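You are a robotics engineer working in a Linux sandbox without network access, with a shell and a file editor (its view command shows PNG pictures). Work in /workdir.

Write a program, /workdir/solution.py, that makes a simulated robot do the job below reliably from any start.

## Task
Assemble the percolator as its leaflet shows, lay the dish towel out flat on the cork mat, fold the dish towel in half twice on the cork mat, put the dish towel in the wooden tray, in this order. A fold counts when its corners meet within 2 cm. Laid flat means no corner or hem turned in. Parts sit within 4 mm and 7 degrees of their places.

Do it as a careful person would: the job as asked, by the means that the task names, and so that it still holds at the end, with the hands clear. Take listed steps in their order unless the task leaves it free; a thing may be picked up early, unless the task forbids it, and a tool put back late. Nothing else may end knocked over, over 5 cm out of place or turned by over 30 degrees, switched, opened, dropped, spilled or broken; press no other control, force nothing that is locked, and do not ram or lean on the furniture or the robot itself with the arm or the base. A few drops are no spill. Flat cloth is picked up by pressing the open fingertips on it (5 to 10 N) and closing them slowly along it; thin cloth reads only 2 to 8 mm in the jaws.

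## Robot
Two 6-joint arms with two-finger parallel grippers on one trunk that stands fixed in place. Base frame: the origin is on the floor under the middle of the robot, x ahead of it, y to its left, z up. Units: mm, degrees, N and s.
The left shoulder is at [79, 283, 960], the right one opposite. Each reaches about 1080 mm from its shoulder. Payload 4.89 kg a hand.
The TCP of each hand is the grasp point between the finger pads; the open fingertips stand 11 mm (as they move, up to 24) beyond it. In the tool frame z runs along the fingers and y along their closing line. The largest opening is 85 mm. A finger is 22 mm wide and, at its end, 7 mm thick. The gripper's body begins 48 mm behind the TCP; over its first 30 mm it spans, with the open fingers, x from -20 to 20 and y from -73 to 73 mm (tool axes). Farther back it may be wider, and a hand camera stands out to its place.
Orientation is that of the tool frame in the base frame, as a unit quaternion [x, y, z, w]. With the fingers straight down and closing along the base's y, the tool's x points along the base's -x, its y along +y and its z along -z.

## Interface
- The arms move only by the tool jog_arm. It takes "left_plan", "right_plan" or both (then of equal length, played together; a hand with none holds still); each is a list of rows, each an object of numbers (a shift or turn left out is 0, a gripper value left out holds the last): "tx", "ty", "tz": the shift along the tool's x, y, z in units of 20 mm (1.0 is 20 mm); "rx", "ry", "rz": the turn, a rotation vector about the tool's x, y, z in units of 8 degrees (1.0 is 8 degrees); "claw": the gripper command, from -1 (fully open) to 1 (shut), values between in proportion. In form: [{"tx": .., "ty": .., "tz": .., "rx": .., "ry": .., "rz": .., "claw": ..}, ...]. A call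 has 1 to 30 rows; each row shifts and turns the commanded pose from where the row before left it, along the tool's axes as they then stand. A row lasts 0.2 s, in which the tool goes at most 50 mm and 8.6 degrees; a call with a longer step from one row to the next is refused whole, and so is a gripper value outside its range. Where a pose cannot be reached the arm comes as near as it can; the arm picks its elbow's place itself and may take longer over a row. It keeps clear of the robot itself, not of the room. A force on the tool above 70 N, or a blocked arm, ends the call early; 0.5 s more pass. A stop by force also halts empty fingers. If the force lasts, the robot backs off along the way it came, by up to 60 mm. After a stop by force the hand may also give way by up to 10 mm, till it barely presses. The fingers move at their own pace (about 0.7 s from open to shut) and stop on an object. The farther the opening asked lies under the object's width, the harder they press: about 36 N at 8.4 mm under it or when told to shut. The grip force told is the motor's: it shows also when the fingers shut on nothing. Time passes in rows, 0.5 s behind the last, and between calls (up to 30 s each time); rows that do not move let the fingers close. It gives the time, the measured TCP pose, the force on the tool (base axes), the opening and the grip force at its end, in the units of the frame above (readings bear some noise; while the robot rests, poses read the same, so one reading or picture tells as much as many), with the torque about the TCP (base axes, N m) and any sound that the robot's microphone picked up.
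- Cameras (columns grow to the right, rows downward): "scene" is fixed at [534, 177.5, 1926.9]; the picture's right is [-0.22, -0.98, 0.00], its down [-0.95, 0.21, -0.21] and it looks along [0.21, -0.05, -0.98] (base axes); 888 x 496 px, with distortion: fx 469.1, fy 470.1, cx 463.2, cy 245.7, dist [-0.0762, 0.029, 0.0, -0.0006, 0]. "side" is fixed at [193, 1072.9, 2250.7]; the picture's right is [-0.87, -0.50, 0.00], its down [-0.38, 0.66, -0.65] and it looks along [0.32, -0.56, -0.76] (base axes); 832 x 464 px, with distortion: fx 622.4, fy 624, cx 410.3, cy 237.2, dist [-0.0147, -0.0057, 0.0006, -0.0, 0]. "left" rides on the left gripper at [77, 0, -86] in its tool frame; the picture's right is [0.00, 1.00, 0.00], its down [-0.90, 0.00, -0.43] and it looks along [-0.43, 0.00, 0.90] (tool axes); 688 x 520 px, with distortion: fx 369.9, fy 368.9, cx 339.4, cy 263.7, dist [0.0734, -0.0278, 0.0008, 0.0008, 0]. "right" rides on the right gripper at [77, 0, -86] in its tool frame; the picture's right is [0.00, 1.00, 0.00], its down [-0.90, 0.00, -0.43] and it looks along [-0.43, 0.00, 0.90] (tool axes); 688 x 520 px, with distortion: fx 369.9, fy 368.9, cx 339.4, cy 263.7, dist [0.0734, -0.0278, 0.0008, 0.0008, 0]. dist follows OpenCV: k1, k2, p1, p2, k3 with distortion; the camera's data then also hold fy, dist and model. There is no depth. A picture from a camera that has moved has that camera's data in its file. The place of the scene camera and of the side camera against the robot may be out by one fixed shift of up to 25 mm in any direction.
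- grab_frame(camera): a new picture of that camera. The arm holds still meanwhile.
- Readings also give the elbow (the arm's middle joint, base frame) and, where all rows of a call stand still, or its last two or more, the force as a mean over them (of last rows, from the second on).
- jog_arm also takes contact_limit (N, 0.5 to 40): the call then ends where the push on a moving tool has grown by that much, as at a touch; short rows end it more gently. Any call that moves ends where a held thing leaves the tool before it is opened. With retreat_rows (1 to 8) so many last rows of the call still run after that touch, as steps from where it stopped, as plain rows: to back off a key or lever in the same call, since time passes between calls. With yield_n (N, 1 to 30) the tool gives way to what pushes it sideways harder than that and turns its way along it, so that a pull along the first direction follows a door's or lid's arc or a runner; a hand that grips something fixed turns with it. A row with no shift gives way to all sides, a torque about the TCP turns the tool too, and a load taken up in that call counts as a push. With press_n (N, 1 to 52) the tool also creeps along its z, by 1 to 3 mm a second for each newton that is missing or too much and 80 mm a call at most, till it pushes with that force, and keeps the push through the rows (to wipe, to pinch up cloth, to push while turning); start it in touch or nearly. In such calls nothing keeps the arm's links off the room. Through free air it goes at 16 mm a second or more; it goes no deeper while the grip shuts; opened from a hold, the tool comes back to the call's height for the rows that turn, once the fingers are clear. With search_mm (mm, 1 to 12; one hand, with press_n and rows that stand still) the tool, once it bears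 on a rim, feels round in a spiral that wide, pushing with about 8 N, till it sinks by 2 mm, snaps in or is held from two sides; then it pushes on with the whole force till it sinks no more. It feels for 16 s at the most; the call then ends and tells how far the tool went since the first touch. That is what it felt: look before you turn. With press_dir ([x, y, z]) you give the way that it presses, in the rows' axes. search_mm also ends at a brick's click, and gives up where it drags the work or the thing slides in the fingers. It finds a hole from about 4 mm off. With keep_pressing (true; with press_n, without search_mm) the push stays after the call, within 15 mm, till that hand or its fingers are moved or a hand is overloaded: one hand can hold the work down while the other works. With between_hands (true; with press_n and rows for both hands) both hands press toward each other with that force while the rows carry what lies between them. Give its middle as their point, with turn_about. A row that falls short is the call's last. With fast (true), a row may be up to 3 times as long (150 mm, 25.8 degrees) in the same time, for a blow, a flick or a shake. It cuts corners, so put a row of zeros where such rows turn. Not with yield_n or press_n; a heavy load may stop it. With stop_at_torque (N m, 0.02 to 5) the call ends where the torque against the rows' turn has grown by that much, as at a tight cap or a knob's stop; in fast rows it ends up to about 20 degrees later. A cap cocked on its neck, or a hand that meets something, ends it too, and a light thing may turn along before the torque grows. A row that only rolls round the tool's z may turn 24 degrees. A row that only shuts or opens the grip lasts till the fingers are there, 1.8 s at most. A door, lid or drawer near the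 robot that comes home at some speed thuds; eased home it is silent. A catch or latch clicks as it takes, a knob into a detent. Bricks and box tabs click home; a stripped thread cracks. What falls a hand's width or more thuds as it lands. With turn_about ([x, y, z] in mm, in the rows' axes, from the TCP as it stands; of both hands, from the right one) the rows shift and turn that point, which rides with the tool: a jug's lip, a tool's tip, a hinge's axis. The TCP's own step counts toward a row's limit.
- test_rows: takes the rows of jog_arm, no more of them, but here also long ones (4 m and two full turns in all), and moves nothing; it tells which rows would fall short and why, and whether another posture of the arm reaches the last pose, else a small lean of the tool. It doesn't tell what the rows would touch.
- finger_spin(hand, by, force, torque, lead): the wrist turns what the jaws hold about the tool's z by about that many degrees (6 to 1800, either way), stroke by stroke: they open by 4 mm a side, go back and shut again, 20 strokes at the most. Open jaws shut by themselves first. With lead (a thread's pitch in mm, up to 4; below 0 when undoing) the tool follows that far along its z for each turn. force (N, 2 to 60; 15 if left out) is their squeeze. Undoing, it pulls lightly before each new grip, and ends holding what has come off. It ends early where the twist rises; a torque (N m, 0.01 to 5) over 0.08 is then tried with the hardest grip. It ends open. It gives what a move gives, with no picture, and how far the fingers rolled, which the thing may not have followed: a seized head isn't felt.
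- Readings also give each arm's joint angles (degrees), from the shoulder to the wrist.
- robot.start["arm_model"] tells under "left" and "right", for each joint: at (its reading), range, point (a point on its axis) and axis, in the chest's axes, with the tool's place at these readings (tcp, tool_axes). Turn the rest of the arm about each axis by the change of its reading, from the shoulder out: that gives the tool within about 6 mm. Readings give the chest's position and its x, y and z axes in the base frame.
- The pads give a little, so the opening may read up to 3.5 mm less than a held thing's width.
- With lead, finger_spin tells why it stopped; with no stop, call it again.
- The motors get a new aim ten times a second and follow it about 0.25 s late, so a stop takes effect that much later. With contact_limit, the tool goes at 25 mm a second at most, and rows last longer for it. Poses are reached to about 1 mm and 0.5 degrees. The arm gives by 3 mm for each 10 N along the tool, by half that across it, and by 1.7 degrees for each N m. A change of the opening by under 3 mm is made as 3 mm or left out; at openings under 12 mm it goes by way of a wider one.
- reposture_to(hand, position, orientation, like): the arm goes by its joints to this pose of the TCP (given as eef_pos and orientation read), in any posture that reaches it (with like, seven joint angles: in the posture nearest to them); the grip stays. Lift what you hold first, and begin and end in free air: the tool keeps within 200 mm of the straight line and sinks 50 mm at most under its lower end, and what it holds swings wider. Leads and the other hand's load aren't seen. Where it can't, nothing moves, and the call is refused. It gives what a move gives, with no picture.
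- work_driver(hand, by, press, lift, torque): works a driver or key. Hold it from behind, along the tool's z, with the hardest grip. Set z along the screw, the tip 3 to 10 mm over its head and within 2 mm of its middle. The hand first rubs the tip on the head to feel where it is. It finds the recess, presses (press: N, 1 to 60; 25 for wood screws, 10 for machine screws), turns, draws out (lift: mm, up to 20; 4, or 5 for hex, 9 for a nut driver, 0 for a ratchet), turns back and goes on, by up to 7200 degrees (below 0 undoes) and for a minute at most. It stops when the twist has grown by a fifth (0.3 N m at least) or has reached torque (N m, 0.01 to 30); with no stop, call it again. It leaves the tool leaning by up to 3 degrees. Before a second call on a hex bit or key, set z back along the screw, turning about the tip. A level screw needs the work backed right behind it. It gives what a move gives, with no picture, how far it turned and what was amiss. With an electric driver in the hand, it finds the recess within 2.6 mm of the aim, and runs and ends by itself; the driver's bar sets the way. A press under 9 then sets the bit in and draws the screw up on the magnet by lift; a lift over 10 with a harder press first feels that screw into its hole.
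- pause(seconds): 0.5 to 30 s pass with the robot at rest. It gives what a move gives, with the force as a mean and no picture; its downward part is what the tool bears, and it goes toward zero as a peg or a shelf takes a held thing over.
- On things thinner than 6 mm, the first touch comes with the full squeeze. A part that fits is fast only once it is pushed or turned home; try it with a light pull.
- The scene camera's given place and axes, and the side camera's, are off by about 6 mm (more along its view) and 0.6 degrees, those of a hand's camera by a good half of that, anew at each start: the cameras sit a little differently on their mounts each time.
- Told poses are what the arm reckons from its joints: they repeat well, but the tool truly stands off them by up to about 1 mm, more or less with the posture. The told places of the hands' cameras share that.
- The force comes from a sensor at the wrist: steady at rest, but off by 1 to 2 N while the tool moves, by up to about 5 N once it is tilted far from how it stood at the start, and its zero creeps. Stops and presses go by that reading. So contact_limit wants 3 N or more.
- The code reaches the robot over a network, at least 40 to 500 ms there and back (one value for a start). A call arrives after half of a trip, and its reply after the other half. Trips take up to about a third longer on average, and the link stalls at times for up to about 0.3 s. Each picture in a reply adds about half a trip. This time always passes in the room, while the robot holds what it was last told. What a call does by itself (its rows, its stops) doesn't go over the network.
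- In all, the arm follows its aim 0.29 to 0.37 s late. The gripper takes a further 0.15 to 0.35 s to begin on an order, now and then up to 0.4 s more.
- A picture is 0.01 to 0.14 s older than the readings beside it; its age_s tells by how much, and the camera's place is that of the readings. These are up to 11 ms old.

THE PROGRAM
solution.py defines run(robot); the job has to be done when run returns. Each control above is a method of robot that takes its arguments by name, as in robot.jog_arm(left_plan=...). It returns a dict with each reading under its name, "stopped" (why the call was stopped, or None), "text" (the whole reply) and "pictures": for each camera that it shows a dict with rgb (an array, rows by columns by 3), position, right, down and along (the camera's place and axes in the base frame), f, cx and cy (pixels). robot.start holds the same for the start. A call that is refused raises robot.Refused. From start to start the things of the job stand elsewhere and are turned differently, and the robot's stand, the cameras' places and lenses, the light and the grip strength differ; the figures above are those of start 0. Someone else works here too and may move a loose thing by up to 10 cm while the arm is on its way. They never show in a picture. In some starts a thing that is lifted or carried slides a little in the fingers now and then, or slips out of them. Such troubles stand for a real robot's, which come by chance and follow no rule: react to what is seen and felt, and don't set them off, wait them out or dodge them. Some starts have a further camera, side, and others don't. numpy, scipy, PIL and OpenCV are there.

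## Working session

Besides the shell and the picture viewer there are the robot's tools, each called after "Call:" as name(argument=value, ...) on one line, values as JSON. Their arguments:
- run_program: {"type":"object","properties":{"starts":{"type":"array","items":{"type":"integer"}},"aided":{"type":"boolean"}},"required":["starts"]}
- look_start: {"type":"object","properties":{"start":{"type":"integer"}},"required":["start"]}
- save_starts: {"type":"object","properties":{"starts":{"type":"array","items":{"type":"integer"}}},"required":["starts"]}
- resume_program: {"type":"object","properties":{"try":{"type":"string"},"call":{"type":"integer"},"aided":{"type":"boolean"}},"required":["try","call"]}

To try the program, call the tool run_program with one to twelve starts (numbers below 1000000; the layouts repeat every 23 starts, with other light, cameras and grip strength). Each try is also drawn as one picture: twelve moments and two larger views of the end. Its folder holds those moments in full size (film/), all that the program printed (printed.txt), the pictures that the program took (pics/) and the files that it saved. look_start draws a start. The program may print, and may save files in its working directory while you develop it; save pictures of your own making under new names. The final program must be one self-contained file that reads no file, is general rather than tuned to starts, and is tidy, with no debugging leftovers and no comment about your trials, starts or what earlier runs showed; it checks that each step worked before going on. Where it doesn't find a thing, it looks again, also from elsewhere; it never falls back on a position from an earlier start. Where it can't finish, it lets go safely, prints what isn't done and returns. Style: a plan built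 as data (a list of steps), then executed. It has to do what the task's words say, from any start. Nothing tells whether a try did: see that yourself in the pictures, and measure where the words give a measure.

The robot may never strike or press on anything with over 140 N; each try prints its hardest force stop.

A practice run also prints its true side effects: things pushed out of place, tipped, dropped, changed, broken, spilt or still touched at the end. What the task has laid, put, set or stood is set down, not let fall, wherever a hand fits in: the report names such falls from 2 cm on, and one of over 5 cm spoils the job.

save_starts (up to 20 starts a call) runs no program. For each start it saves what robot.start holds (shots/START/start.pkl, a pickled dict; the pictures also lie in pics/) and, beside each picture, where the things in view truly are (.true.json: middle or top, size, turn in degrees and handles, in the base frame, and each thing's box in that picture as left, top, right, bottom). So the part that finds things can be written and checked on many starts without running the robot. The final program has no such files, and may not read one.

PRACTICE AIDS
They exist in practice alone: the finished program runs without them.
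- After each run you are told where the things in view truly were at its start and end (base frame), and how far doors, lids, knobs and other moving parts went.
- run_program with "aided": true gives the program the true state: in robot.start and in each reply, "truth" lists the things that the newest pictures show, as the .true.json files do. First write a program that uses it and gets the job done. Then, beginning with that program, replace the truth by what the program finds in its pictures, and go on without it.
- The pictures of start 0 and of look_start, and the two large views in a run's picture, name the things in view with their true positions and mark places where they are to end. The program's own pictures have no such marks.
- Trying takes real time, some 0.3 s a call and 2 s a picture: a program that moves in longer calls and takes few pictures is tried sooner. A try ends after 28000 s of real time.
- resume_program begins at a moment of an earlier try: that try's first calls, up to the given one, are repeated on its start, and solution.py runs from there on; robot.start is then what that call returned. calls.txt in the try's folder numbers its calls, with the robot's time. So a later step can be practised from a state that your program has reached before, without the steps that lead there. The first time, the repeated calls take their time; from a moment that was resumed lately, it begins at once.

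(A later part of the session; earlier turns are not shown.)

View /workdir/v/m.png

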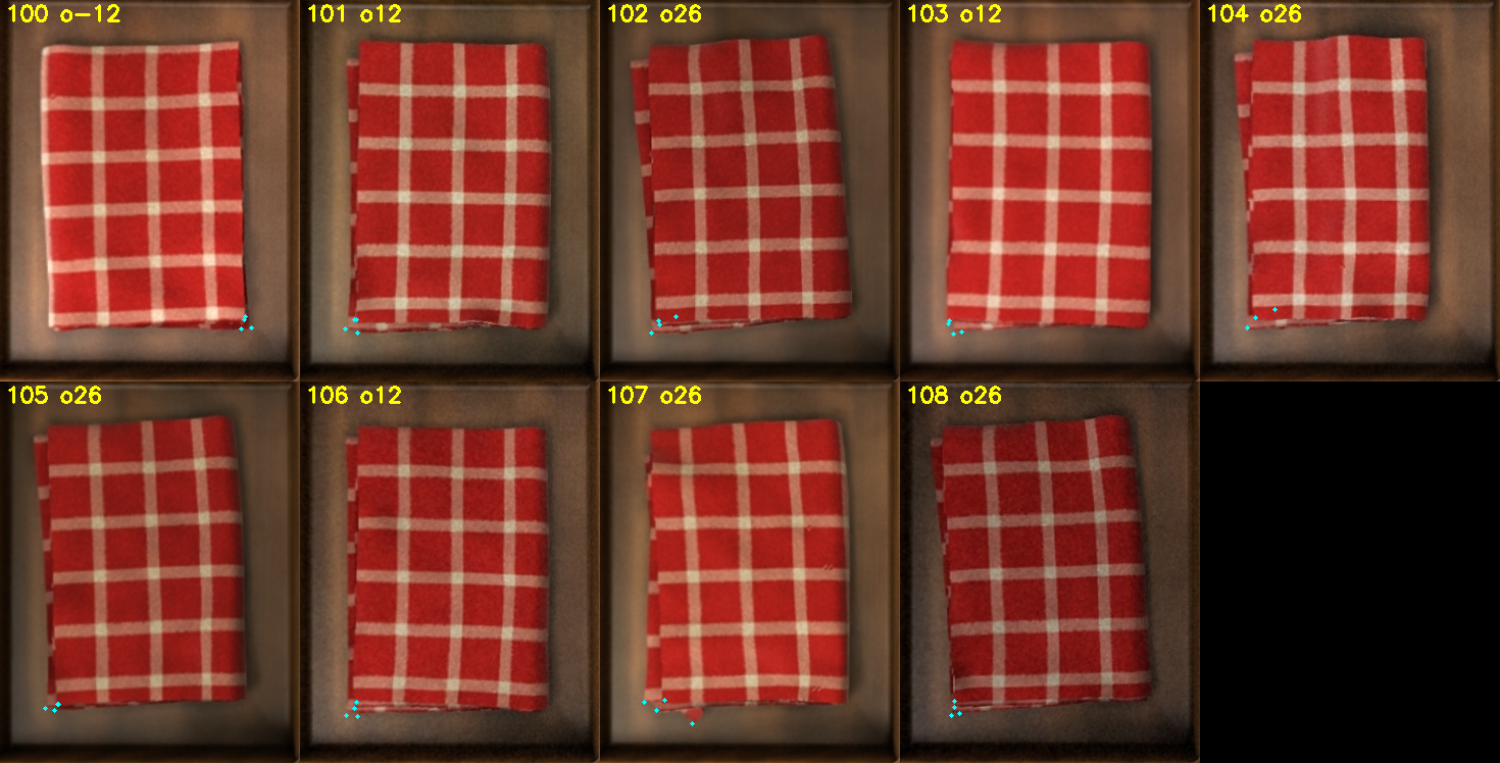

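```bash
cd /workdir; cat p/50_towel.py
```

```text
# ---------------------------------------------------------------- handling the towel

HANG_HEIGHT = 1500.0
EMPTY_GRIP, JAMMED_GRIP = 0.8, 14.0
PINCH_OPENING, CORNER_CLEARANCE = 42.0, 30.0
OVERHANG, PRESS_INSET = 18.0, 34.0


def laying_way(end, way, hanging, drag):
    """Fingertip places that brush the hanging cloth onto the surface and draw it out toward 'end'."""
    stations = ((hanging + drag + 25, hanging + 25), (hanging + drag - 5, hanging - 8),
                (hanging - 15, hanging - 28), (30, 26), (0, 0))
    return [end - back * way + height * UP for back, height in stations]


class Towel:
    """Spreading, folding and stowing the towel."""

    def __init__(self, arms, table):
        self.arms, self.table = arms, table
        self.spot = self.seen = self.seen_at = None
        self.open_side = self.open_end = None
        self.stalled = False

    @property
    def middle(self):
        """Where the towel is spread: on the mat, toward the side away from the percolator."""
        return self.table.mat.middle + (-35, -45)

    def view(self):
        """The towel from above, sought where it was left and then farther to both sides."""
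        if self.seen_at is self.arms.state:
            return self.seen
        spot = self.middle if self.spot is None else self.spot
        for middle in (spot, self.middle - (0, 300), self.middle + (0, 260)):
            for height in (LOOK_HEIGHT, LOOK_HEIGHT + 130):
                seen = LyingTowel(self.table.overview(middle, height), middle, self.table.mat_z + 2)
                if seen.area and (seen.whole or height > LOOK_HEIGHT):
                    self.seen, self.seen_at, self.spot = seen, self.arms.state, seen.middle
                    note_seen(self.arms, seen)
                    return seen
                middle = seen.middle
        raise Trouble("the towel was not found")

    def expect(self, form):
        seen = self.view()
        if not seen.lies_as(form):
            raise Spoiled(f"the towel does not lie {form.name}")
        return seen

    def holds(self, hand):
        return EMPTY_GRIP < self.arms.opening(hand) < JAMMED_GRIP

    def check_hold(self, hands):
        note_towel(self.arms, "held")
        for hand in hands:
            if not self.holds(hand):
                raise Trouble(f"the {hand} hand has no cloth in its fingers")

    def pinch(self, grips):
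        """Pinches up a ridge of flat cloth with each hand at its (place, bearing of the camera).

        Where reach asks for it, the hands lean alike about their closing lines, so that both fingertips bear.
        """
        def pose(hand, angle):
            place, camera = grips[hand]
            frame = lean(down(camera + 180), 180 + wrap(camera - 180, 180), angle)
            return by_fingertips(at(place, self.table.mat_z + 3.5), frame)

        angle = next((angle for angle in range(0, 25, 2)
                      if all(arm_plane(hand, *pose(hand, angle))[1] <= LONGEST_STRETCH - 2 for hand in grips)), 24)
        poses = {hand: pose(hand, angle) for hand in grips}
        self.arms.move({hand: [(place + 130 * UP, frame), (place + 25 * UP, frame)]
                        for hand, (place, frame) in poses.items()}, opening=PINCH_OPENING)
        self.arms.move(poses, pace=15)
        self.arms.pinch(grips)
        self.check_hold(grips)

    def let_go(self):
        """Lowers whatever cloth the hands hold onto the mat, opens them and lifts them clear."""
        for hand in sorted(SIDE, key=lambda hand: -self.arms.place(hand)[2]):
            if self.holds(hand) and self.arms.place(hand)[2] > self.table.mat_z + 70:
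                self.lower(hand)
                self.spot = self.middle
        self.arms.grip(SIDE, 45)
        self.arms.withdraw(self.table.mat_z + 190)

    def lower(self, hand):
        other, side = OTHER[hand], SIDE[hand]
        high = np.clip(self.arms.place(hand)[2], self.table.mat_z + 200, self.table.mat_z + 480)
        aside = at(self.middle + (-60, -side * 330), self.table.mat_z + 330)
        if self.holds(other):
            aside = at(self.middle + (0, -side * 150), self.table.mat_z + 45)
        self.arms.move({hand: [(at(self.middle + (60, side * 110), high), self.held(hand, 50)),
                               (at(self.middle + (0, side * 110), self.table.mat_z + 45), facing(hand))],
                        other: [(at(aside, min(high, aside[2] + 300)), self.held(other, 50)), (aside, facing(other))]})

    # -- from a heap to two flaps

    def hang_pose(self, hand):
        place = at([self.middle[0], np.clip(self.table.mat.middle[1], -50, 40)], HANG_HEIGHT)
        return place, self.held(hand, 60, 25)

    @staticmethod
    def held(hand, tilt, inward=0):
        """The frame in which a hand holds hanging cloth: fingers tipped forward and turned inward."""
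        yaw = -SIDE[hand] * inward
        return lean(facing(hand, yaw), yaw + 180, tilt)

    @staticmethod
    def level_view(hand, point, inward, distance):
        frame = ahead(-SIDE[hand] * inward, 65)
        return point - distance * heading(-SIDE[hand] * inward) - frame @ CAMERA_PLACE, frame

    def hang_up(self, hand, first):
        """Raises the held towel, by way of the pose 'first', while the other hand turns to watch it."""
        place, frame = self.hang_pose(hand)
        watcher = OTHER[hand]
        self.arms.move({hand: [first, (place, frame)],
                        watcher: [self.arms.shifted(watcher, 0), self.level_view(watcher, at(place, 1080), 35, 400)]},
                       ramp=6, rest=4)
        self.spot = self.middle
        self.check_hold([hand])

    def lowest_corner(self, hand):
        """Where the hanging towel's lowest corner is, from level views of it."""
        guess, rays = at(self.arms.place(OTHER[hand]), 1080), []
        for inward, distance in ((35, 400), (55, 300), (15, 300), (45, 260), (25, 260)):
            self.arms.move({hand: self.level_view(hand, guess, inward, distance)}, rest=2, opening=FULL_OPENING)
            ray = hanging_tip(self.arms.look(hand), guess)
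            if ray is None:
                continue
            rays.append(ray)
            if len(rays) < 3:
                guess[2] = ray[0][2] + ray[1][2] * gap(guess, ray[0]) / np.hypot(*ray[1][:2])
                guess[2] = np.clip(guess[2], HANG_HEIGHT - 560, HANG_HEIGHT - 200)
                continue
            point, miss = min((meeting_point(some) for some in combinations(rays, 3)), key=lambda found: found[1])
            note("  tip", point, "miss %.1f" % miss, len(rays))
            if miss < 6 and gap(point, guess) < 160:
                return point
        raise Trouble("the hanging towel's lowest corner was not found")

    def take_lowest_corner(self, hand):
        """Grips that corner; gives the distance between the hands."""
        frame = ahead(-35 * SIDE[hand], 85)
        for above, beyond in ((16, -6), (20, 6), (27, 2)):
            place = self.lowest_corner(hand) + above * UP + beyond * frame[:, 2]
            note_towel(self.arms, "hanging")
            self.arms.move({hand: [(place - 110 * frame[:, 2], frame), (place, frame)]}, ramp=2, rest=1)
            self.arms.grip([hand], 0)
            if self.holds(hand):
                return float(np.linalg.norm(self.arms.place("left") - self.arms.place("right")))
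            self.arms.move({hand: self.arms.shifted(hand, -120 * frame[:, 2])}, opening=FULL_OPENING, rest=3)
        raise Trouble("the hanging corner could not be gripped")

    def hand_over(self, taker, span):
        """The taker becomes the upper hand; the other lets go below it."""
        giver, side = OTHER[taker], SIDE[taker]
        line, span = at(self.hang_pose(taker)[0], 1190), min(0.8 * span, 330)
        across = np.array([0.0, side, 0.0])
        self.arms.move({taker: [(line + span / 2 * across, self.held(taker, 70, 30)),
                                (line + 20 * across, self.held(taker, 60, 25))],
                        giver: [(line - span / 2 * across, self.held(giver, 60, 30)),
                                (line + 20 * across - 0.7 * span * (across + UP), self.held(giver, 50, 30))]})
        self.arms.grip([giver], FULL_OPENING)
        self.hang_up(taker, self.arms.shifted(taker, 60 * UP))

    def pick_up(self):
        """Pinches the heap near its end, clear of the tray's walls, and hangs it up; gives the hand."""
        seen = self.view()
        reach = np.linalg.norm(seen.outline - seen.middle, axis=1) - 0.3 * (seen.outline[:, 0] - seen.middle[0])
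        edge = seen.outline[np.argmax(reach)]
        inward = unit(seen.grid.xy[seen.mask & (np.linalg.norm(seen.grid.xy - edge, axis=2) < 90)].mean(axis=0) - edge)
        places = seen.grid.xy[(seen.depth > min(14, 0.7 * seen.depth.max()))]
        unsafe = (np.abs(self.table.tray.beyond(places) + 4) < 50) | (places[:, 0] < self.table.front + 35)
        place = places[np.argmin(np.linalg.norm(places - edge - 54 * inward, axis=1) + 1000 * unsafe)]
        hand, frame = "left" if place[1] > 60 else "right", down(wrap(angle_of(inward), 180))
        aside = at(self.middle + (-150, -SIDE[hand] * 380), self.table.mat_z + 300)
        self.arms.move({OTHER[hand]: (aside, ahead(SIDE[hand] * 30, 40)),
                        hand: (at(place, self.table.mat_z + 150), frame)}, opening=54)
        self.arms.move({hand: (at(place, self.table.mat_z + 60), frame)})
        self.arms.move({hand: (at(place, self.table.mat_z + 10), frame)}, contact=4)
        self.arms.pinch([hand])
        self.check_hold([hand])
        self.hang_up(hand, self.arms.shifted(hand, 130 * UP))
        return hand

    def open_out(self):
        """Gets hold of two opposite corners and trails the towel on the mat between them, in two flaps."""
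        upper = self.pick_up()
        for turn_over in range(4):
            span = self.take_lowest_corner(OTHER[upper])
            note("  span", round(span))
            if turn_over > 0 and span > TOWEL_LENGTH:
                break
            upper = OTHER[upper]
            self.hand_over(upper, span)
        else:
            raise Trouble("no two opposite corners were caught")
        line, mat = self.hang_pose(upper)[0], self.table.mat.middle

        def way(hand, side):
            y = max(mat[1] - 20, -90) + side * span / 2
            between = [line[0] + 30, line[1] + side * 170, 1250 if hand == upper else 1100]
            stations = ((150, 335, 55), (135, 280, 50), (55, 228, 50), (-160, 31, 35))
            return [(np.array(between), self.held(hand, 68, 15))] + [
                (np.array([mat[0] + x, y, self.table.mat_z + z]), self.held(hand, tilt)) for x, z, tilt in stations]

        variant = RND.choice([0, 1]); note("  variant", variant)
        if variant:
            self.arms.move({hand: way(hand, side)[:2] for hand, side in SIDE.items()}, pace=38, ramp=3, rest=1)
            hit = self.arms.move({hand: self.arms.shifted(hand, 18 * heading(90 * side)) for hand, side in SIDE.items()}, pace=4, contact=3.5)
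            span = gap(self.arms.place("left"), self.arms.place("right")) - 5
            note("  taut", hit, round(span + 5), self.arms.state["left_ft_force"], self.arms.state["right_ft_force"]); note_towel(self.arms, "taut")
            self.arms.move({hand: way(hand, side)[1] for hand, side in SIDE.items()})
            self.arms.jog({hand: [dict(zip(("tx", "ty", "tz"), (k * 135 * UP @ self.arms.frame(hand) / 20).tolist()))
                                  for k in (0.5, 0.5, -1, 1, -1, 1, -1, 0, 0, 0)] for hand in SIDE}, fast=True)
            note_towel(self.arms, "shaken")
        self.arms.move({hand: way(hand, side)[2 * variant:] for hand, side in SIDE.items()}, pace=38, ramp=3)
        self.check_hold(SIDE)

    # -- from two flaps to flat

    def take_flap_corner(self):
        """One hand lets go and pinches the larger flap's long hem beside its corner.

        Gives that hand and the length of hem between both hands.
        """
        z = self.table.mat_z + 2
        line = (self.arms.place("left") + self.arms.place("right")) / 2
        grid = Grid(line + (190, 0, 0), 130, 210, 1.5)
        ends = {hand: farthest_cloth(self.arms.look(hand), grid, z) for hand in SIDE}
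        hand = max(SIDE, key=lambda hand: 0 if ends[hand] is None else ends[hand][0])
        guess = line[:2] + (240, 85 * SIDE[hand]) if ends[hand] is None else ends[hand]
        side, kept = SIDE[hand], self.arms.place(OTHER[hand]) + 12 * self.arms.frame(OTHER[hand])[:, 2]
        self.arms.grip([hand], 35)
        self.arms.move({hand: [self.arms.shifted(hand, np.array([-20, 20 * side, 25])),
                               self.arms.shifted(hand, np.array([-20, 20 * side, 150])),
                               viewpoint(at(guess - (60, 0), z), facing(hand), 330)]}, rest=2)
        seen = LyingTowel([self.arms.look(hand)], guess - (40, 0), z, (150, 200))
        tips = [tip for tip in seen.tips() if gap(tip.place, guess) < 100] if seen.area else []
        note_towel(self.arms, "flaps"); note("  flap", hand, guess, kept, [(t.place, round(t.angle), round(gap(t.place, kept))) for t in tips])
        tips = [tip for tip in tips if TOWEL_LENGTH - 75 < gap(tip.place, kept) < TOWEL_LENGTH + 5]
        if not tips:
            raise Trouble("no corner of a flap lies free")
        tip = min(tips, key=lambda tip: gap(tip.place, guess) + tip.angle / 2)
        along = unit(kept[:2] - tip.place)
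        place = tip.place + (CORNER_CLEARANCE + PINCH_OPENING / 2) * along
        fingers, inward = np.outer([-0.5, 0.5], PINCH_OPENING * along), heading(angle_of(along) - 90 * side)[:2]
        place = next((place + step * inward for step in range(-10, 40)
                      if seen.depth_at(place + step * inward + fingers).min() > 13), place)
        self.pinch({hand: (place, angle_of(inward))})
        return hand, gap(place, kept) - PINCH_OPENING / 2 + 2

    def draw_over_edge(self, ways, y, span, frame):
        """Lifts a hem along 'ways', lets the towel hang before the table and draws it onto the mat.

        The table's edge keeps the trailing corners from tucking under. frame gives a hand's frame for a tilt.
        """
        front, end = self.table.front, self.middle[0] + TOWEL_WIDTH / 2 - OVERHANG
        stations = ((front - 35, TOWEL_WIDTH + 25, 15), (front - 35, 130, 5), (front + 60, 55, -10),
                    (end - 40, 22, -12), (end, 5, -12))
        for hand, side in SIDE.items():
            ways[hand] += [by_fingertips(np.array([x, y + side * span / 2, self.table.mat_z + z]), frame(hand, tilt))
                           for x, z, tilt in stations]
        self.arms.move({hand: way[:-4] for hand, way in ways.items()}, pace=36, ramp=4, rest=3)
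        self.spot = self.middle
        note_towel(self.arms, "hung")
        self.arms.move({hand: way[-4:] for hand, way in ways.items()}, pace=32, ramp=2)
        self.check_hold(SIDE)
        self.release(heading(0))

    def lay_by_hem(self):
        """Spreads the two flaps by the long hem between a held corner and a pinched one."""
        pincher, span = self.take_flap_corner()
        ways = {hand: [self.arms.shifted(hand, np.array([-20, 0, 110]))] for hand in SIDE}
        self.draw_over_edge(ways, self.middle[1] - SIDE[pincher] * 20, span,
                            lambda hand, tilt: down() if hand == pincher else self.held(hand, tilt))

    def lay_by_near_hem(self, corners):
        """Takes the near hem by its faces and spreads the towel again, the other side up."""
        ys = self.take_near_edge(corners, 16)
        self.grip_faces(ys)
        ways = {hand: [by_fingertips(np.array([self.table.front, ys[hand], self.table.mat_z + 130]), self.held(hand, 50))]
                for hand in SIDE}
        self.draw_over_edge(ways, self.middle[1], ys["left"] - ys["right"], self.held)

    def smooth_corners(self, seen):
        """Strokes turned-in corners outward while the other hand holds the towel down."""
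        shape = seen.rectangle()
        for corner, missing in zip(seen.corners(), seen.bluntness()):
            if FLAT.bluntness < missing < 45:
                hand = "left" if corner[1] > shape.middle[1] else "right"
                outward = shape.bearing + 45 + 90 * round((angle_of(corner - shape.middle) - shape.bearing - 45) / 90)
                way, frame = heading(outward)[:2], facing(hand, wrap(outward, 180))
                rest = (shape.middle + 0.2 * (shape.middle - corner), facing(OTHER[hand]))
                note("  smooth", corner, missing, outward)
                self.slide({hand: [(corner - (2 * missing + 22) * way, frame), (corner + 8 * way, frame)],
                            OTHER[hand]: [rest, rest]}, force=4)

    def spread(self, attempt):
        """Works the towel flat: by two opposite corners, then by one long hem, then by the other."""
        if self.stalled or self.view().near_hem() is None:
            self.stalled = False
            self.open_out()
            self.lay_by_hem()
        for form in (FLAT, FLAT, FLAT, NEARLY_FLAT):
            corners = self.view().near_hem()
            if corners is None:
                raise Trouble("the towel's near hem does not lie open")
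            self.lay_by_near_hem(corners)
            if self.view().lies_as(ROUGHLY_FLAT):
                self.smooth_corners(self.view())
            if self.view().lies_as(form):
                return
        self.stalled = True
        raise Trouble("the towel would not lie flat")

    # -- taking an edge by its faces

    def slide(self, ways, opening=0.0, force=7):
        """Presses the fingertips on the cloth and slides it; each way is a list of (place, frame)."""
        def poses(way, height):
            return [by_fingertips(at(place, self.table.mat_z + height), frame, opening) for place, frame in way]

        self.arms.move({hand: poses(way[:1], 110) + poses(way[:1], 35) for hand, way in ways.items()}, opening=opening)
        self.arms.move({hand: poses(way[:1], 6) for hand, way in ways.items()}, pace=15)
        self.arms.move({hand: poses(way[1:], 6) for hand, way in ways.items()}, pace=12, press=force, rest=1)
        self.arms.move({hand: self.arms.shifted(hand, 60 * UP) for hand in ways})

    def splayed(self, hand, tilt, splay):
        """The frame for an edge that runs along y, the wrist set outward by splay."""
        return lean(self.held(hand, 90, splay), 0, 90 - tilt)

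    def grip_faces(self, ys, splay=0):
        """Grips, at these y, the cloth that hangs over the table's front edge."""
        def way(hand, tilt):
            frame = self.splayed(hand, tilt, splay)
            tips = np.array([self.table.front - 1 - splay / 6, ys[hand], self.table.mat_z - 2])
            return [by_fingertips(tips + (-40, 0, 75), self.splayed(hand, 45, splay)),
                    by_fingertips(tips - 40 * frame[:, 2], frame), by_fingertips(tips, frame)]

        def flattest(hand):
            ways = [way(hand, tilt) for tilt in range(80, 49, -2)]
            return next((w for w in ways if max(arm_plane(hand, *pose)[2] for pose in w) < SHARPEST_BEND), ways[-1])

        self.arms.move({hand: flattest(hand) for hand in ys}, pace=30, opening=64)
        self.arms.grip(ys, 0)
        self.check_hold(ys)

    def take_near_edge(self, corners, inset):
        """Slides the edge between two corners over the table's front and grips it near both ends."""
        along = unit(corners["left"] - corners["right"])
        inward = np.array([along[1], -along[0]])
        middle, half = (corners["left"] + corners["right"]) / 2, gap(*corners.values()) / 2 - inset
        goal = np.array([self.table.front - OVERHANG, middle[1]])
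        self.slide({hand: [(middle + side * half * along + PRESS_INSET * inward, facing(hand, angle_of(inward))),
                           (goal + (PRESS_INSET, side * (half + 1)), facing(hand))] for hand, side in SIDE.items()})
        self.spot = self.spot + goal - middle
        note_towel(self.arms, "slid")
        return {hand: middle[1] + side * half for hand, side in SIDE.items()}

    @staticmethod
    def ends(corners, near):
        """The left and the right one of the two near or the two far corners."""
        pair = sorted(sorted(corners, key=lambda corner: corner[0], reverse=not near)[:2], key=lambda corner: -corner[1])
        return dict(zip(SIDE, pair))

    def release(self, way):
        """Opens the fingers on an edge just laid down and strokes it flat along the way."""
        note_towel(self.arms, "laid")
        self.arms.move({hand: self.arms.shifted(hand, 3 * UP) for hand in SIDE}, opening=18, rest=3)
        self.arms.move({hand: [self.arms.shifted(hand, 30 * way + 2 * UP), self.arms.shifted(hand, 38 * way + 80 * UP)]
                        for hand in SIDE}, pace=25)

    # -- folding

    def fold_once(self, attempt):
        """Lifts the towel along its middle line, so that it hangs in half, and lays it down."""
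        shape = self.expect(NEARLY_FLAT).rectangle()
        far = "left" if shape.middle[1] > 0 else "right"
        way = heading(90 * SIDE[far])
        crease, span = wrap(shape.bearing + 90, 180), shape.width - 50
        middle, hanging = at(shape.middle, self.table.mat_z), shape.length / 2 - PINCH_OPENING / 2

        def pair(point, bearing, tilt=0, reach=span + 1):
            frame = lean(down(bearing), angle_of(way), tilt)
            return {hand: by_fingertips(point + (1 if hand == far else -1) * reach / 2 * heading(bearing), frame) for hand in SIDE}

        def through(pairs):
            return {hand: [poses[hand] for poses in pairs] for hand in SIDE}

        self.arms.move(through([pair(middle + (-30, 0, 200), -45 * -SIDE[far], 0, span + 70),
                                pair(middle + (-30, 0, 160), crease, 0, span + 20)]), opening=PINCH_OPENING)
        self.pinch({hand: (shape.middle + (1 if hand == far else -1) * span / 2 * heading(crease)[:2], crease + 180)
                    for hand in SIDE})
        self.spot = np.array([self.table.mat.middle[0] - MAT_SIZE[0] / 2 + TOWEL_WIDTH / 2 + 10, 55 * SIDE[far]])
        self.open_side = -SIDE[far]
        end = at(self.spot, self.table.mat_z + 8) + (shape.length / 4 - PINCH_OPENING / 2) * way
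        stations = laying_way(end, way, hanging - 8, 25)
        top = stations[0][2] - middle[2] + 8
        self.arms.move(through([pair(middle + (-12, 0, 0.55 * top), crease), pair(middle + (-20, 0, top), crease, 10),
                                pair(stations[0] + 8 * UP, 0, 30)]), pace=30, ramp=3, rest=2)
        self.check_hold(SIDE)
        self.arms.move(through([pair(station, 0, tilt) for station, tilt in zip(stations, (30, 30, 30, 30, 35))]), pace=30, ramp=2)
        note_towel(self.arms, "laid")
        self.arms.move({hand: self.arms.shifted(hand, 5 * UP) for hand in SIDE}, opening=24, rest=2)
        self.arms.move({hand: [self.arms.shifted(hand, 25 * way + 10 * UP), self.arms.shifted(hand, 40 * way + 90 * UP)]
                        for hand in SIDE})
        self.arms.move(through([pair(at(self.spot + (-30, 0), self.table.mat_z + 230), 45 * SIDE[far], 0, span + 70)]))
        self.expect(HALVED)

    def fold_again(self, attempt):
        """Takes the near edge by its faces and carries it over onto the far one."""
        inset, depth = 22, OVERHANG - 2
        ys = self.take_near_edge(self.ends(self.expect(ROUGHLY_HALVED).corners(), near=True), inset)
        goals = self.ends(self.view().corners(), near=False)
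        self.grip_faces(ys, 9)
        along = unit(goals["left"] - goals["right"])
        onward = np.array([along[1], -along[0], 0])
        goal = (goals["left"] + goals["right"]) / 2 - (depth + 1) * onward[:2]
        half, ways = (ys["left"] - ys["right"]) / 2, {}
        for hand, side in SIDE.items():
            start = np.array([self.table.front - 2, ys[hand], self.table.mat_z])
            end = at(goal + side * half * along, self.table.mat_z + 9)
            ways[hand] = [by_fingertips(start + part * (end - start) + height * UP, self.splayed(hand, tilt, 9))
                          for part, height, tilt in zip((.12, .3, .5, .72, .9, 1), (45, 90, 118, 95, 50, 0), (55, 30, 5, -12, -12, -12))]
        self.arms.move(ways, pace=22, ramp=2)
        self.release(onward)
        self.spot = (goals["left"] + goals["right"]) / 2 - (TOWEL_WIDTH / 4, 0)
        self.open_end = 90.0 * self.open_side
        self.expect(QUARTERED)

    # -- into the tray

    def bundle(self):
        """The folded towel's outline; the bearing of its open end is kept up to date."""
        shape = self.expect(QUARTERED).rectangle()
        self.open_end += wrap(shape.bearing - self.open_end, 180)
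        return shape

    def draw_open_end(self, shape, x):
        """Draws the bundle by its open end, in a curve, till that end faces the robot at this x; gives its y."""
        outward, bend = heading(self.open_end)[:2], wrap(180 - self.open_end)
        start = shape.middle + (shape.length / 2 - PRESS_INSET) * outward
        goal = np.array([x + PRESS_INSET, shape.middle[1] + (shape.length / 2 + abs(bend) / 2) * outward[1]])
        pull = start + gap(start, goal) * 0.4 * outward, goal + (gap(start, goal) * 0.4, 0)
        way = []
        for part in np.linspace(0, 1, 6):
            weights = [(1 - part) ** 3, 3 * (1 - part) ** 2 * part, 3 * (1 - part) * part ** 2, part ** 3]
            way.append((weights @ np.array([start, *pull, goal]), down(-bend * (1 - min(1, 1.25 * part)))))
        self.arms.move({"left": (at(self.middle + (-170, 440), self.table.mat_z + 300), facing("left"))})
        self.slide({"right": way}, FULL_OPENING)
        self.spot, self.open_end = goal + (shape.length / 2 - PRESS_INSET, 0), self.open_end + 0.6 * bend
        note_towel(self.arms, "slid")
        return goal[1]

    def lay_in_tray(self, y, length, offset):
        """Carries the bundle by the end held at this y and trails it into the tray.

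        A short drag with the fingers nearly level evens out the layers, which fan out when they are bent.
        """
        floor, free = self.table.mat_z - MAT_THICKNESS + TRAY_FLOOR, length - OVERHANG + 2
        edge, far = np.array([self.table.front, y, floor]), at(self.table.tray.middle + (length / 2, offset), floor)
        way = [by_fingertips(place + (x, 0, z), self.held("right", tilt)) for place, x, z, tilt in (
            (edge, 40, 120, 55), (edge, 150, free + 63, 30), (far, 2, free + 63, 25), (far, 2, free + 5, 25),
            (far, -18, free - 22, 25), (far, 18 - free, 54, 68), (far, 14 - free, 35, 50), (far, 11 - free, 14, 30))]
        self.arms.move({"right": way[:2]}, pace=28, ramp=3, rest=1)
        self.check_hold(["right"])
        self.spot = self.table.tray.middle
        self.arms.move({"right": way[2]}, pace=28, ramp=4, rest=3)
        self.check_hold(["right"])
        self.arms.move({"right": way[3:6]}, pace=22, ramp=2, rest=1)
        note_towel(self.arms, "level")
        self.arms.move({"right": way[6:]}, pace=15, ramp=2)
        self.check_hold(["right"])
        self.arms.move({"right": self.arms.shifted("right", 3 * UP)}, opening=18, rest=3)
        self.arms.move({"right": [self.arms.shifted("right", np.array(shift)) for shift in ([-22, 0, 14], [-30, 0, 120])]},
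                       pace=20)

    def stow(self, attempt):
        """Turns the bundle's open end to the robot, takes all four layers there and lays it in the tray."""
        tray, shape = self.table.tray, self.bundle()
        if tray.beyond(self.seen.outline).min() < 5:
            raise Spoiled("the towel has fallen on the tray")
        if abs(wrap(180 - self.open_end)) > 25:
            self.draw_open_end(shape, self.table.front + 40)
            shape = self.bundle()
        offset = RND.choice([12, 26]) * self.open_side; note("  offset", offset)
        y = self.draw_open_end(shape, self.table.front - OVERHANG) + offset
        self.grip_faces({"right": y})
        self.lay_in_tray(y, shape.length, offset)
        self.arms.move({"right": (at(tray.middle + (-10, 20), LOOK_HEIGHT - 30), facing("right"))},
                       rest=2, opening=FULL_OPENING)
        seen = LyingTowel([self.arms.look("right")], tray.middle, self.table.mat_z + 9, (190, 160), on_wood=True)
        if seen.area: note_seen(self.arms, seen)
        if not (seen.area and seen.lies_as(QUARTERED) and tray.beyond(seen.outline).max() < -5):
            raise Spoiled("the towel does not lie folded inside the tray")
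```

```bash
cd /workdir; cat p/00_head.py p/01_note.py p/10_shot.py
```

```text
"""Assembles the percolator, then spreads the dish towel, folds it twice and puts it in the tray.

All lengths are in mm and all angles in degrees, in the robot's base frame.
"""
from collections.abc import Callable
from dataclasses import dataclass
from functools import partial
from itertools import combinations, permutations

import cv2
import numpy as np
from scipy import ndimage
from scipy.optimize import least_squares
from scipy.spatial.transform import Rotation

SIDE = {"left": 1, "right": -1}
OTHER = {"left": "right", "right": "left"}
UP = np.array([0.0, 0.0, 1.0])


class Trouble(Exception):
    """A step did not come out as it should."""


class Spoiled(Trouble):
    """What earlier steps had achieved is lost."""


# ---------------------------------------------------------------- geometry

def unit(v):
    v = np.asarray(v, float)
    return v / np.linalg.norm(v)


def heading(angle):
    """The level unit vector at this angle from the base's x."""
    return np.array([np.cos(np.radians(angle)), np.sin(np.radians(angle)), 0.0])


def angle_of(v):
    return float(np.degrees(np.arctan2(v[1], v[0])))


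def wrap(angle, period=360):
    return (angle + period / 2) % period - period / 2


def at(point, z):
    return np.array([point[0], point[1], z], float)


def gap(a, b):
    """The distance of two points as seen from above."""
    return float(np.hypot(a[0] - b[0], a[1] - b[1]))


def turn(axis, angle):
    return Rotation.from_rotvec(unit(axis) * angle, degrees=True).as_matrix()


def down(yaw=0.0):
    """Fingers straight down; at yaw 0 they close along y and the camera is on the robot's side."""
    return turn(UP, yaw) @ np.diag([-1.0, 1.0, -1.0])


def lean(frame, toward, angle):
    """The tool frame tipped so that the wrist moves toward this bearing."""
    return turn(np.cross(UP, heading(toward)), angle) @ frame


def ahead(yaw, tilt):
    """Fingers raised by tilt from straight down toward the bearing yaw, the camera under them."""
    return lean(down(yaw), yaw + 180, tilt)



def note(*a):
    import sys
    if 'dev' in sys.modules: print(*a)
    else:
        with np.printoptions(precision=1, suppress=True, linewidth=250), open('log.txt', 'a') as f: print(*a, file=f)


def note_state(arms):
    import time, inspect
    L = arms.state
    who = [f.function for f in inspect.stack(0)[2:12] if f.function not in ('move', 'jog')][0]
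    note(' .', who, 'r%.0f' % (time.time() - note_state.t0), 't%.0f' % L['time_s'], (L['stopped'] or '')[:70],
         *[f"{h[0]}{np.round(L[h+'_eef_pos']).astype(int).tolist()} w{L[h+'_width']}".replace(', ', ',') for h in SIDE])
import time as _t
note_state.t0 = _t.time()


def note_towel(arms, tag):
    for t in arms.state.get('truth', []):
        if t['name'] == 'dish towel':
            C = np.array(t['own_corners']); far = max(np.linalg.norm(a - b) for a in C for b in C)
            note('TOWEL', tag, str(C.astype(int).tolist()).replace(', ', ','), t['lies_open'], t['top_z'], 'spread %.0f' % far)
            return C
    note('TOWEL', tag, 'no truth')

import random
RND = random.SystemRandom()
V = {}


def note_parts(arms, part, tag):
    out = []
    for t in arms.state.get('truth', []):
        if t['name'] == part.name: out.append(f"{np.round(t['centre']).astype(int).tolist()} tilt {t['tilt']} z {t['foot_top_z'][0]:.0f}")
    for t in arms.state.get('truth', []):
        if t['name'] == 'coffee pot': out.append('pot %s' % np.round(np.array(t['centre'][:2]) - 11.5 * heading(t['yaw'])[:2], 1).tolist())
    note('PART', part.name, tag, *out)


def note_seen(arms, seen):
    shape = seen.rectangle(); d = np.abs(shape.beyond(seen.outline))
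    C = note_towel(arms, "view")
    extra = ''
    if C is not None:
        extra = 'sides %s' % [round(np.linalg.norm(C[a] - C[b])) for a, b in ((0, 1), (1, 2), (2, 3), (3, 0), (0, 2), (1, 3))]
    note("  seen", shape.middle.round(), "b%.0f %.0fx%.0f stray %.1f/%.0f area %.2f" % (shape.bearing, shape.length, shape.width, np.percentile(d, 97), d.max(), seen.area / 121300), 'blunt', np.round(seen.bluntness()).astype(int), seen.whole, extra)

# ---------------------------------------------------------------- pictures

CAMERA_PLACE = np.array([77.0, 0.0, -86.0])
CAMERA_AXIS = np.array([-0.431, 0.0, 0.902])
CAMERA_FRAME = np.stack([[0.0, 1.0, 0.0], np.cross(CAMERA_AXIS, [0, 1, 0]), CAMERA_AXIS], axis=1)


def viewpoint(target, frame, distance):
    """The tool pose that has the target in the middle of the hand camera's picture."""
    return np.asarray(target, float) - frame @ (CAMERA_PLACE + distance * CAMERA_AXIS), frame


class Grid:
    """A level raster about a middle: rows run along x, columns along y."""

    def __init__(self, middle, half_x, half_y, step):
        self.step = step
        self.origin = np.array([middle[0] - half_x, middle[1] - half_y], float)
        self.shape = (int(2 * half_x / step) + 1, int(2 * half_y / step) + 1)
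        self.xy = self.place(np.stack(np.indices(self.shape), axis=-1))

    def place(self, cell):
        return self.origin + np.asarray(cell, float) * self.step

    def cell(self, point):
        return (np.asarray(point, float)[..., :2] - self.origin) / self.step

    def points(self, z):
        return np.dstack([self.xy, np.full(self.shape, float(z))])

    def read(self, layer, points):
        cells = np.moveaxis(self.cell(points), -1, 0)
        return ndimage.map_coordinates(layer.astype(np.float32), cells, order=1)

    def disc(self, radius):
        size = 2 * max(1, int(round(radius / self.step))) + 1
        return cv2.getStructuringElement(cv2.MORPH_ELLIPSE, (size, size))


class Shot:
    """A hand camera's picture; mount is that camera's measured turn (degrees) and shift (mm)."""

    def __init__(self, picture, hand, opening, mount):
        self.hand, self.mount = hand, mount
        self.rgb = np.asarray(picture["rgb"], np.float32)
        self.told_place = np.array(picture["position"], float)
        axes = np.stack([picture[name] for name in ("right", "down", "along")], axis=1)
        self.told_frame = Rotation.from_matrix(axes).as_matrix()
        self.focal = np.array([picture["f"], picture.get("fy", picture["f"])], float)
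        self.middle = np.array([picture["cx"], picture["cy"]], float)
        self.distortion = np.array(picture.get("dist", np.zeros(5)), float)
        self.tool_frame = self.told_frame @ CAMERA_FRAME.T
        self.tool_place = self.told_place - self.tool_frame @ CAMERA_PLACE
        self.free = self.clear_of_fingers(opening)

    def pose(self, mount=None):
        mount = self.mount if mount is None else mount
        frame = self.told_frame @ Rotation.from_rotvec(mount[:3], degrees=True).as_matrix()
        return self.told_place + self.told_frame @ mount[3:], frame

    def project(self, points):
        place, frame = self.pose()
        local = (np.asarray(points, float) - place) @ frame
        depth = np.maximum(local[..., 2], 1e-3)
        x, y = np.clip(local[..., 0] / depth, -1.5, 1.5), np.clip(local[..., 1] / depth, -1.5, 1.5)
        k1, k2, p1, p2, k3 = self.distortion
        r = x * x + y * y
        radial = 1 + r * (k1 + r * (k2 + r * k3))
        bent = np.stack([x * radial + 2 * p1 * x * y + p2 * (r + 2 * x * x),
                         y * radial + 2 * p2 * x * y + p1 * (r + 2 * y * y)], axis=-1)
        return self.middle + self.focal * bent

    def rays(self, pixels):
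        """The base-frame directions in which these pixels (column, row) look."""
        bent = (np.asarray(pixels, float).reshape(-1, 1, 2) - self.middle) / self.focal
        flat = cv2.undistortPoints(bent, np.eye(3), self.distortion).reshape(-1, 2)
        rays = np.column_stack([flat, np.ones(len(flat))]) @ self.pose()[1].T
        return rays / np.linalg.norm(rays, axis=1, keepdims=True)

    def clear_of_fingers(self, opening):
        """Marks the pixels that the hand's own fingers leave free."""
        free = np.ones(self.rgb.shape[:2], np.uint8)
        inner, tip = opening / 2 - 3, 28 - 13 * (opening / 85) ** 2
        for sign in (1, -1):
            for corners in ([(inner, tip), (inner + 16, tip), (inner + 23, -22), (inner, -22)],
                            [(inner, -20), (inner + 31, -20), (66, -70), (inner / 3, -70)]):
                box = np.array([[x, sign * y, z] for y, z in corners for x in (-15, 15)])
                pixels = self.project(self.tool_place + box @ self.tool_frame.T)
                cv2.fillConvexPoly(free, cv2.convexHull(pixels.astype(np.int32)), 0)
        return free

    def sample(self, points, fingers_too=False):
        """The colours at a 2D array of points, and which of them are in view."""
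        pixels = self.project(points).astype(np.float32)
        colours = cv2.remap(self.rgb, pixels, None, cv2.INTER_LINEAR)
        return colours, cv2.remap(self.free | fingers_too, pixels, None, cv2.INTER_NEAREST) > 0


def tints(colours):
    """Log red/green and log green/blue: shade cancels out and a colour cast only shifts them."""
    logs = np.log(colours + 6)
    return logs[..., 0] - logs[..., 1], logs[..., 1] - logs[..., 2]


def cork_tints(shot):
    """The tints of the brown surfaces in a picture, to which all colours are referred."""
    red, yellow = tints(cv2.blur(shot.rgb, (5, 5)))
    brown = (shot.free > 0) & (yellow > 0.4) & (red > 0.12) & (red < 0.7)
    if brown.sum() < 1500:
        return 0.37, 0.61
    return float(np.median(red[brown])), float(np.median(yellow[brown]))


class Layers:
    """A picture as seen from straight above, true to scale at one height."""

    def __init__(self, shot, grid, z):
        self.colours, self.seen = shot.sample(grid.points(z))
        red, yellow = tints(cv2.GaussianBlur(self.colours, (0, 0), 0.9 / grid.step))
        cork_red, cork_yellow = cork_tints(shot)
        self.red, self.yellow = red - cork_red, yellow - cork_yellow
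        self.brown = self.seen & (self.yellow > -0.22) & (np.abs(self.red) < 0.28)
        self.green = self.seen & (self.red < -0.36) & (self.yellow > -0.55)
        self.grey = np.log(self.colours.mean(axis=2) + 6)


def mosaic(shots, grid, z):
    """Layers of several pictures joined: each place is taken from the steepest view of it."""
    views = [Layers(shot, grid, z) for shot in shots]
    offs = []
    for shot, view in zip(shots, views):
        inside = cv2.erode(view.seen.astype(np.uint8), grid.disc(3)) > 0
        place = shot.pose()[0]
        offs.append(np.where(inside, np.linalg.norm(grid.xy - place[:2], axis=2) / (place[2] - z), np.inf))
    best, joined = np.argmin(offs, axis=0), views[0]
    for name in ("red", "yellow", "brown", "green", "grey"):
        setattr(joined, name, np.choose(best, [getattr(view, name) for view in views]))
    joined.seen = np.isfinite(np.min(offs, axis=0))
    for mask in (joined.brown, joined.green):
        mask &= joined.seen
    return joined


def peak(score):
    """The place of a score map's maximum, to a fraction of a cell; None if it lies on the border."""
    i, j = np.unravel_index(np.argmax(score), score.shape)
    if i in (0, score.shape[0] - 1) or j in (0, score.shape[1] - 1):
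        return None
    lines = (score[i - 1:i + 2, j], score[i, j - 1:j + 2])
    return np.array([i, j]) + [0.5 * (a - c) / min(a - 2 * b + c, -1e-9) for a, b, c in lines]


# ---------------------------------------------------------------- camera calibration

def grain(shot, grid, z):
    """The cork's grain from above, and where the picture shows cork."""
    view = Layers(shot, grid, z)
    fine, coarse = (cv2.GaussianBlur(view.grey, (0, 0), s / grid.step) for s in (max(1.0, grid.step), 6))
    return fine - coarse, cv2.erode(view.brown.astype(np.uint8), grid.disc(6)) > 0


def cork_height(first, second, middle):
    """How well the cork's grain agrees in two pictures of one camera at best, and at which height."""
    grid = Grid(middle, 300, 420, 2.0)
    best = (0.0, 0.0)
    for z in np.arange(620.0, 880.0, 5.0):
        (a, a_ok), (b, b_ok) = grain(first, grid, z), grain(second, grid, z)
        both = a_ok & b_ok
        if both.sum() > 3000:
            best = max(best, (float(np.corrcoef(a[both], b[both])[0, 1]), z))
    return best


def match_grain(shots, grid, z, reach):
    """Places on the cork that two pictures share, as (picture, picture, ray, ray) in camera axes."""
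    half, search = int(20 / grid.step), int(reach / grid.step)
    views = [grain(shot, grid, z) for shot in shots]
    whole = [cv2.erode(ok.astype(np.uint8), np.ones((2 * half + 1,) * 2, np.uint8)) > 0 for _, ok in views]
    matches = []
    for a, b in combinations(range(len(shots)), 2):
        found = []
        for i in range(half + search, grid.shape[0] - half - search, 2 * half):
            for j in range(half + search, grid.shape[1] - half - search, 2 * half):
                if whole[a][i, j] and whole[b][i, j]:
                    patch = views[a][0][i - half:i + half + 1, j - half:j + half + 1]
                    wide = half + search
                    area = views[b][0][i - wide:i + wide + 1, j - wide:j + wide + 1]
                    score = cv2.matchTemplate(area, patch, cv2.TM_CCOEFF_NORMED)
                    place = peak(score)
                    if place is not None and score.max() > 0.65:
                        found.append([grid.place([i, j]), grid.place(np.add([i, j], place - search))])
        if len(found) >= 4:
            ends = np.concatenate([found, np.full((len(found), 2, 1), z)], axis=2)
            rays = [(ends[:, k] - shots[n].pose()[0]) @ shots[n].pose()[1] for k, n in enumerate((a, b))]
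            matches.append((shots[a], shots[b], *rays))
    return matches


def calibrate(shots, mounts, middle, z):
    """Fits both hand cameras' mounts (in place) and the mat's height to the cork's grain."""
    grid = Grid(middle, 230, 310, 0.8)

    def on_cork(shot, rays, values):
        place, frame = shot.pose(values[:6] if shot.hand == "left" else values[6:12])
        rays = rays @ frame.T
        return place[:2] + rays[:, :2] * (values[12] - place[2]) / rays[:, 2:]

    def misfit(values, matches):
        apart = [(on_cork(a, rays_a, values) - on_cork(b, rays_b, values)).ravel()
                 for a, b, rays_a, rays_b in matches]
        return np.concatenate(apart + [values[:12] / np.tile([0.5] * 3 + [4.0] * 3, 2)])

    for reach in (16, 4):
        matches = match_grain(shots, grid, z, reach)
        if sum(len(match[2]) for match in matches) < 40:
            raise Trouble("the hand cameras could not be calibrated on the cork")
        start = np.concatenate([mounts["left"], mounts["right"], [z]])
        fit = least_squares(misfit, start, args=(matches,), loss="soft_l1", f_scale=0.7)
        mounts["left"][:], mounts["right"][:], z = fit.x[:6], fit.x[6:12], float(fit.x[12])
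        note("calibrate", fit.x.round(2), len(fit.fun) // 2, np.percentile(np.abs(fit.fun), [50, 90]).round(2))
    return z


# ---------------------------------------------------------------- mat and tray

def find_rectangle(view, grid, size, inside, outside):
    """The middle and bearing at which a rectangle has 'inside' within its edges and 'outside' round them."""
    evidence = (inside.astype(np.float32) - outside.astype(np.float32))
    reach = int((np.hypot(*size) / 2 + 16) / grid.step)
    padded = cv2.copyMakeBorder(evidence, reach, reach, reach, reach, cv2.BORDER_CONSTANT, value=0)
    offsets = (np.stack(np.indices((2 * reach + 1,) * 2), axis=-1) - reach) * grid.step

    def best_at(angle):
        beyond = np.maximum(np.abs(offsets @ heading(angle)[:2]) - size[0] / 2,
                            np.abs(offsets @ heading(angle + 90)[:2]) - size[1] / 2)
        template = np.clip(-beyond / grid.step, -1, 1) * (np.abs(beyond) < 12)
        score = cv2.matchTemplate(padded, template.astype(np.float32), cv2.TM_CCORR)
        place = peak(score)
        if place is None:
            return 0.0, None, angle
        return score.max() / np.abs(template).sum(), grid.place(place), angle

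    coarse = max((best_at(angle) for angle in np.arange(-45, 46, 3.0)), key=lambda found: found[0])
    return max((best_at(coarse[2] + more) for more in np.arange(-2, 2.1, 0.5)), key=lambda found: found[0])
```

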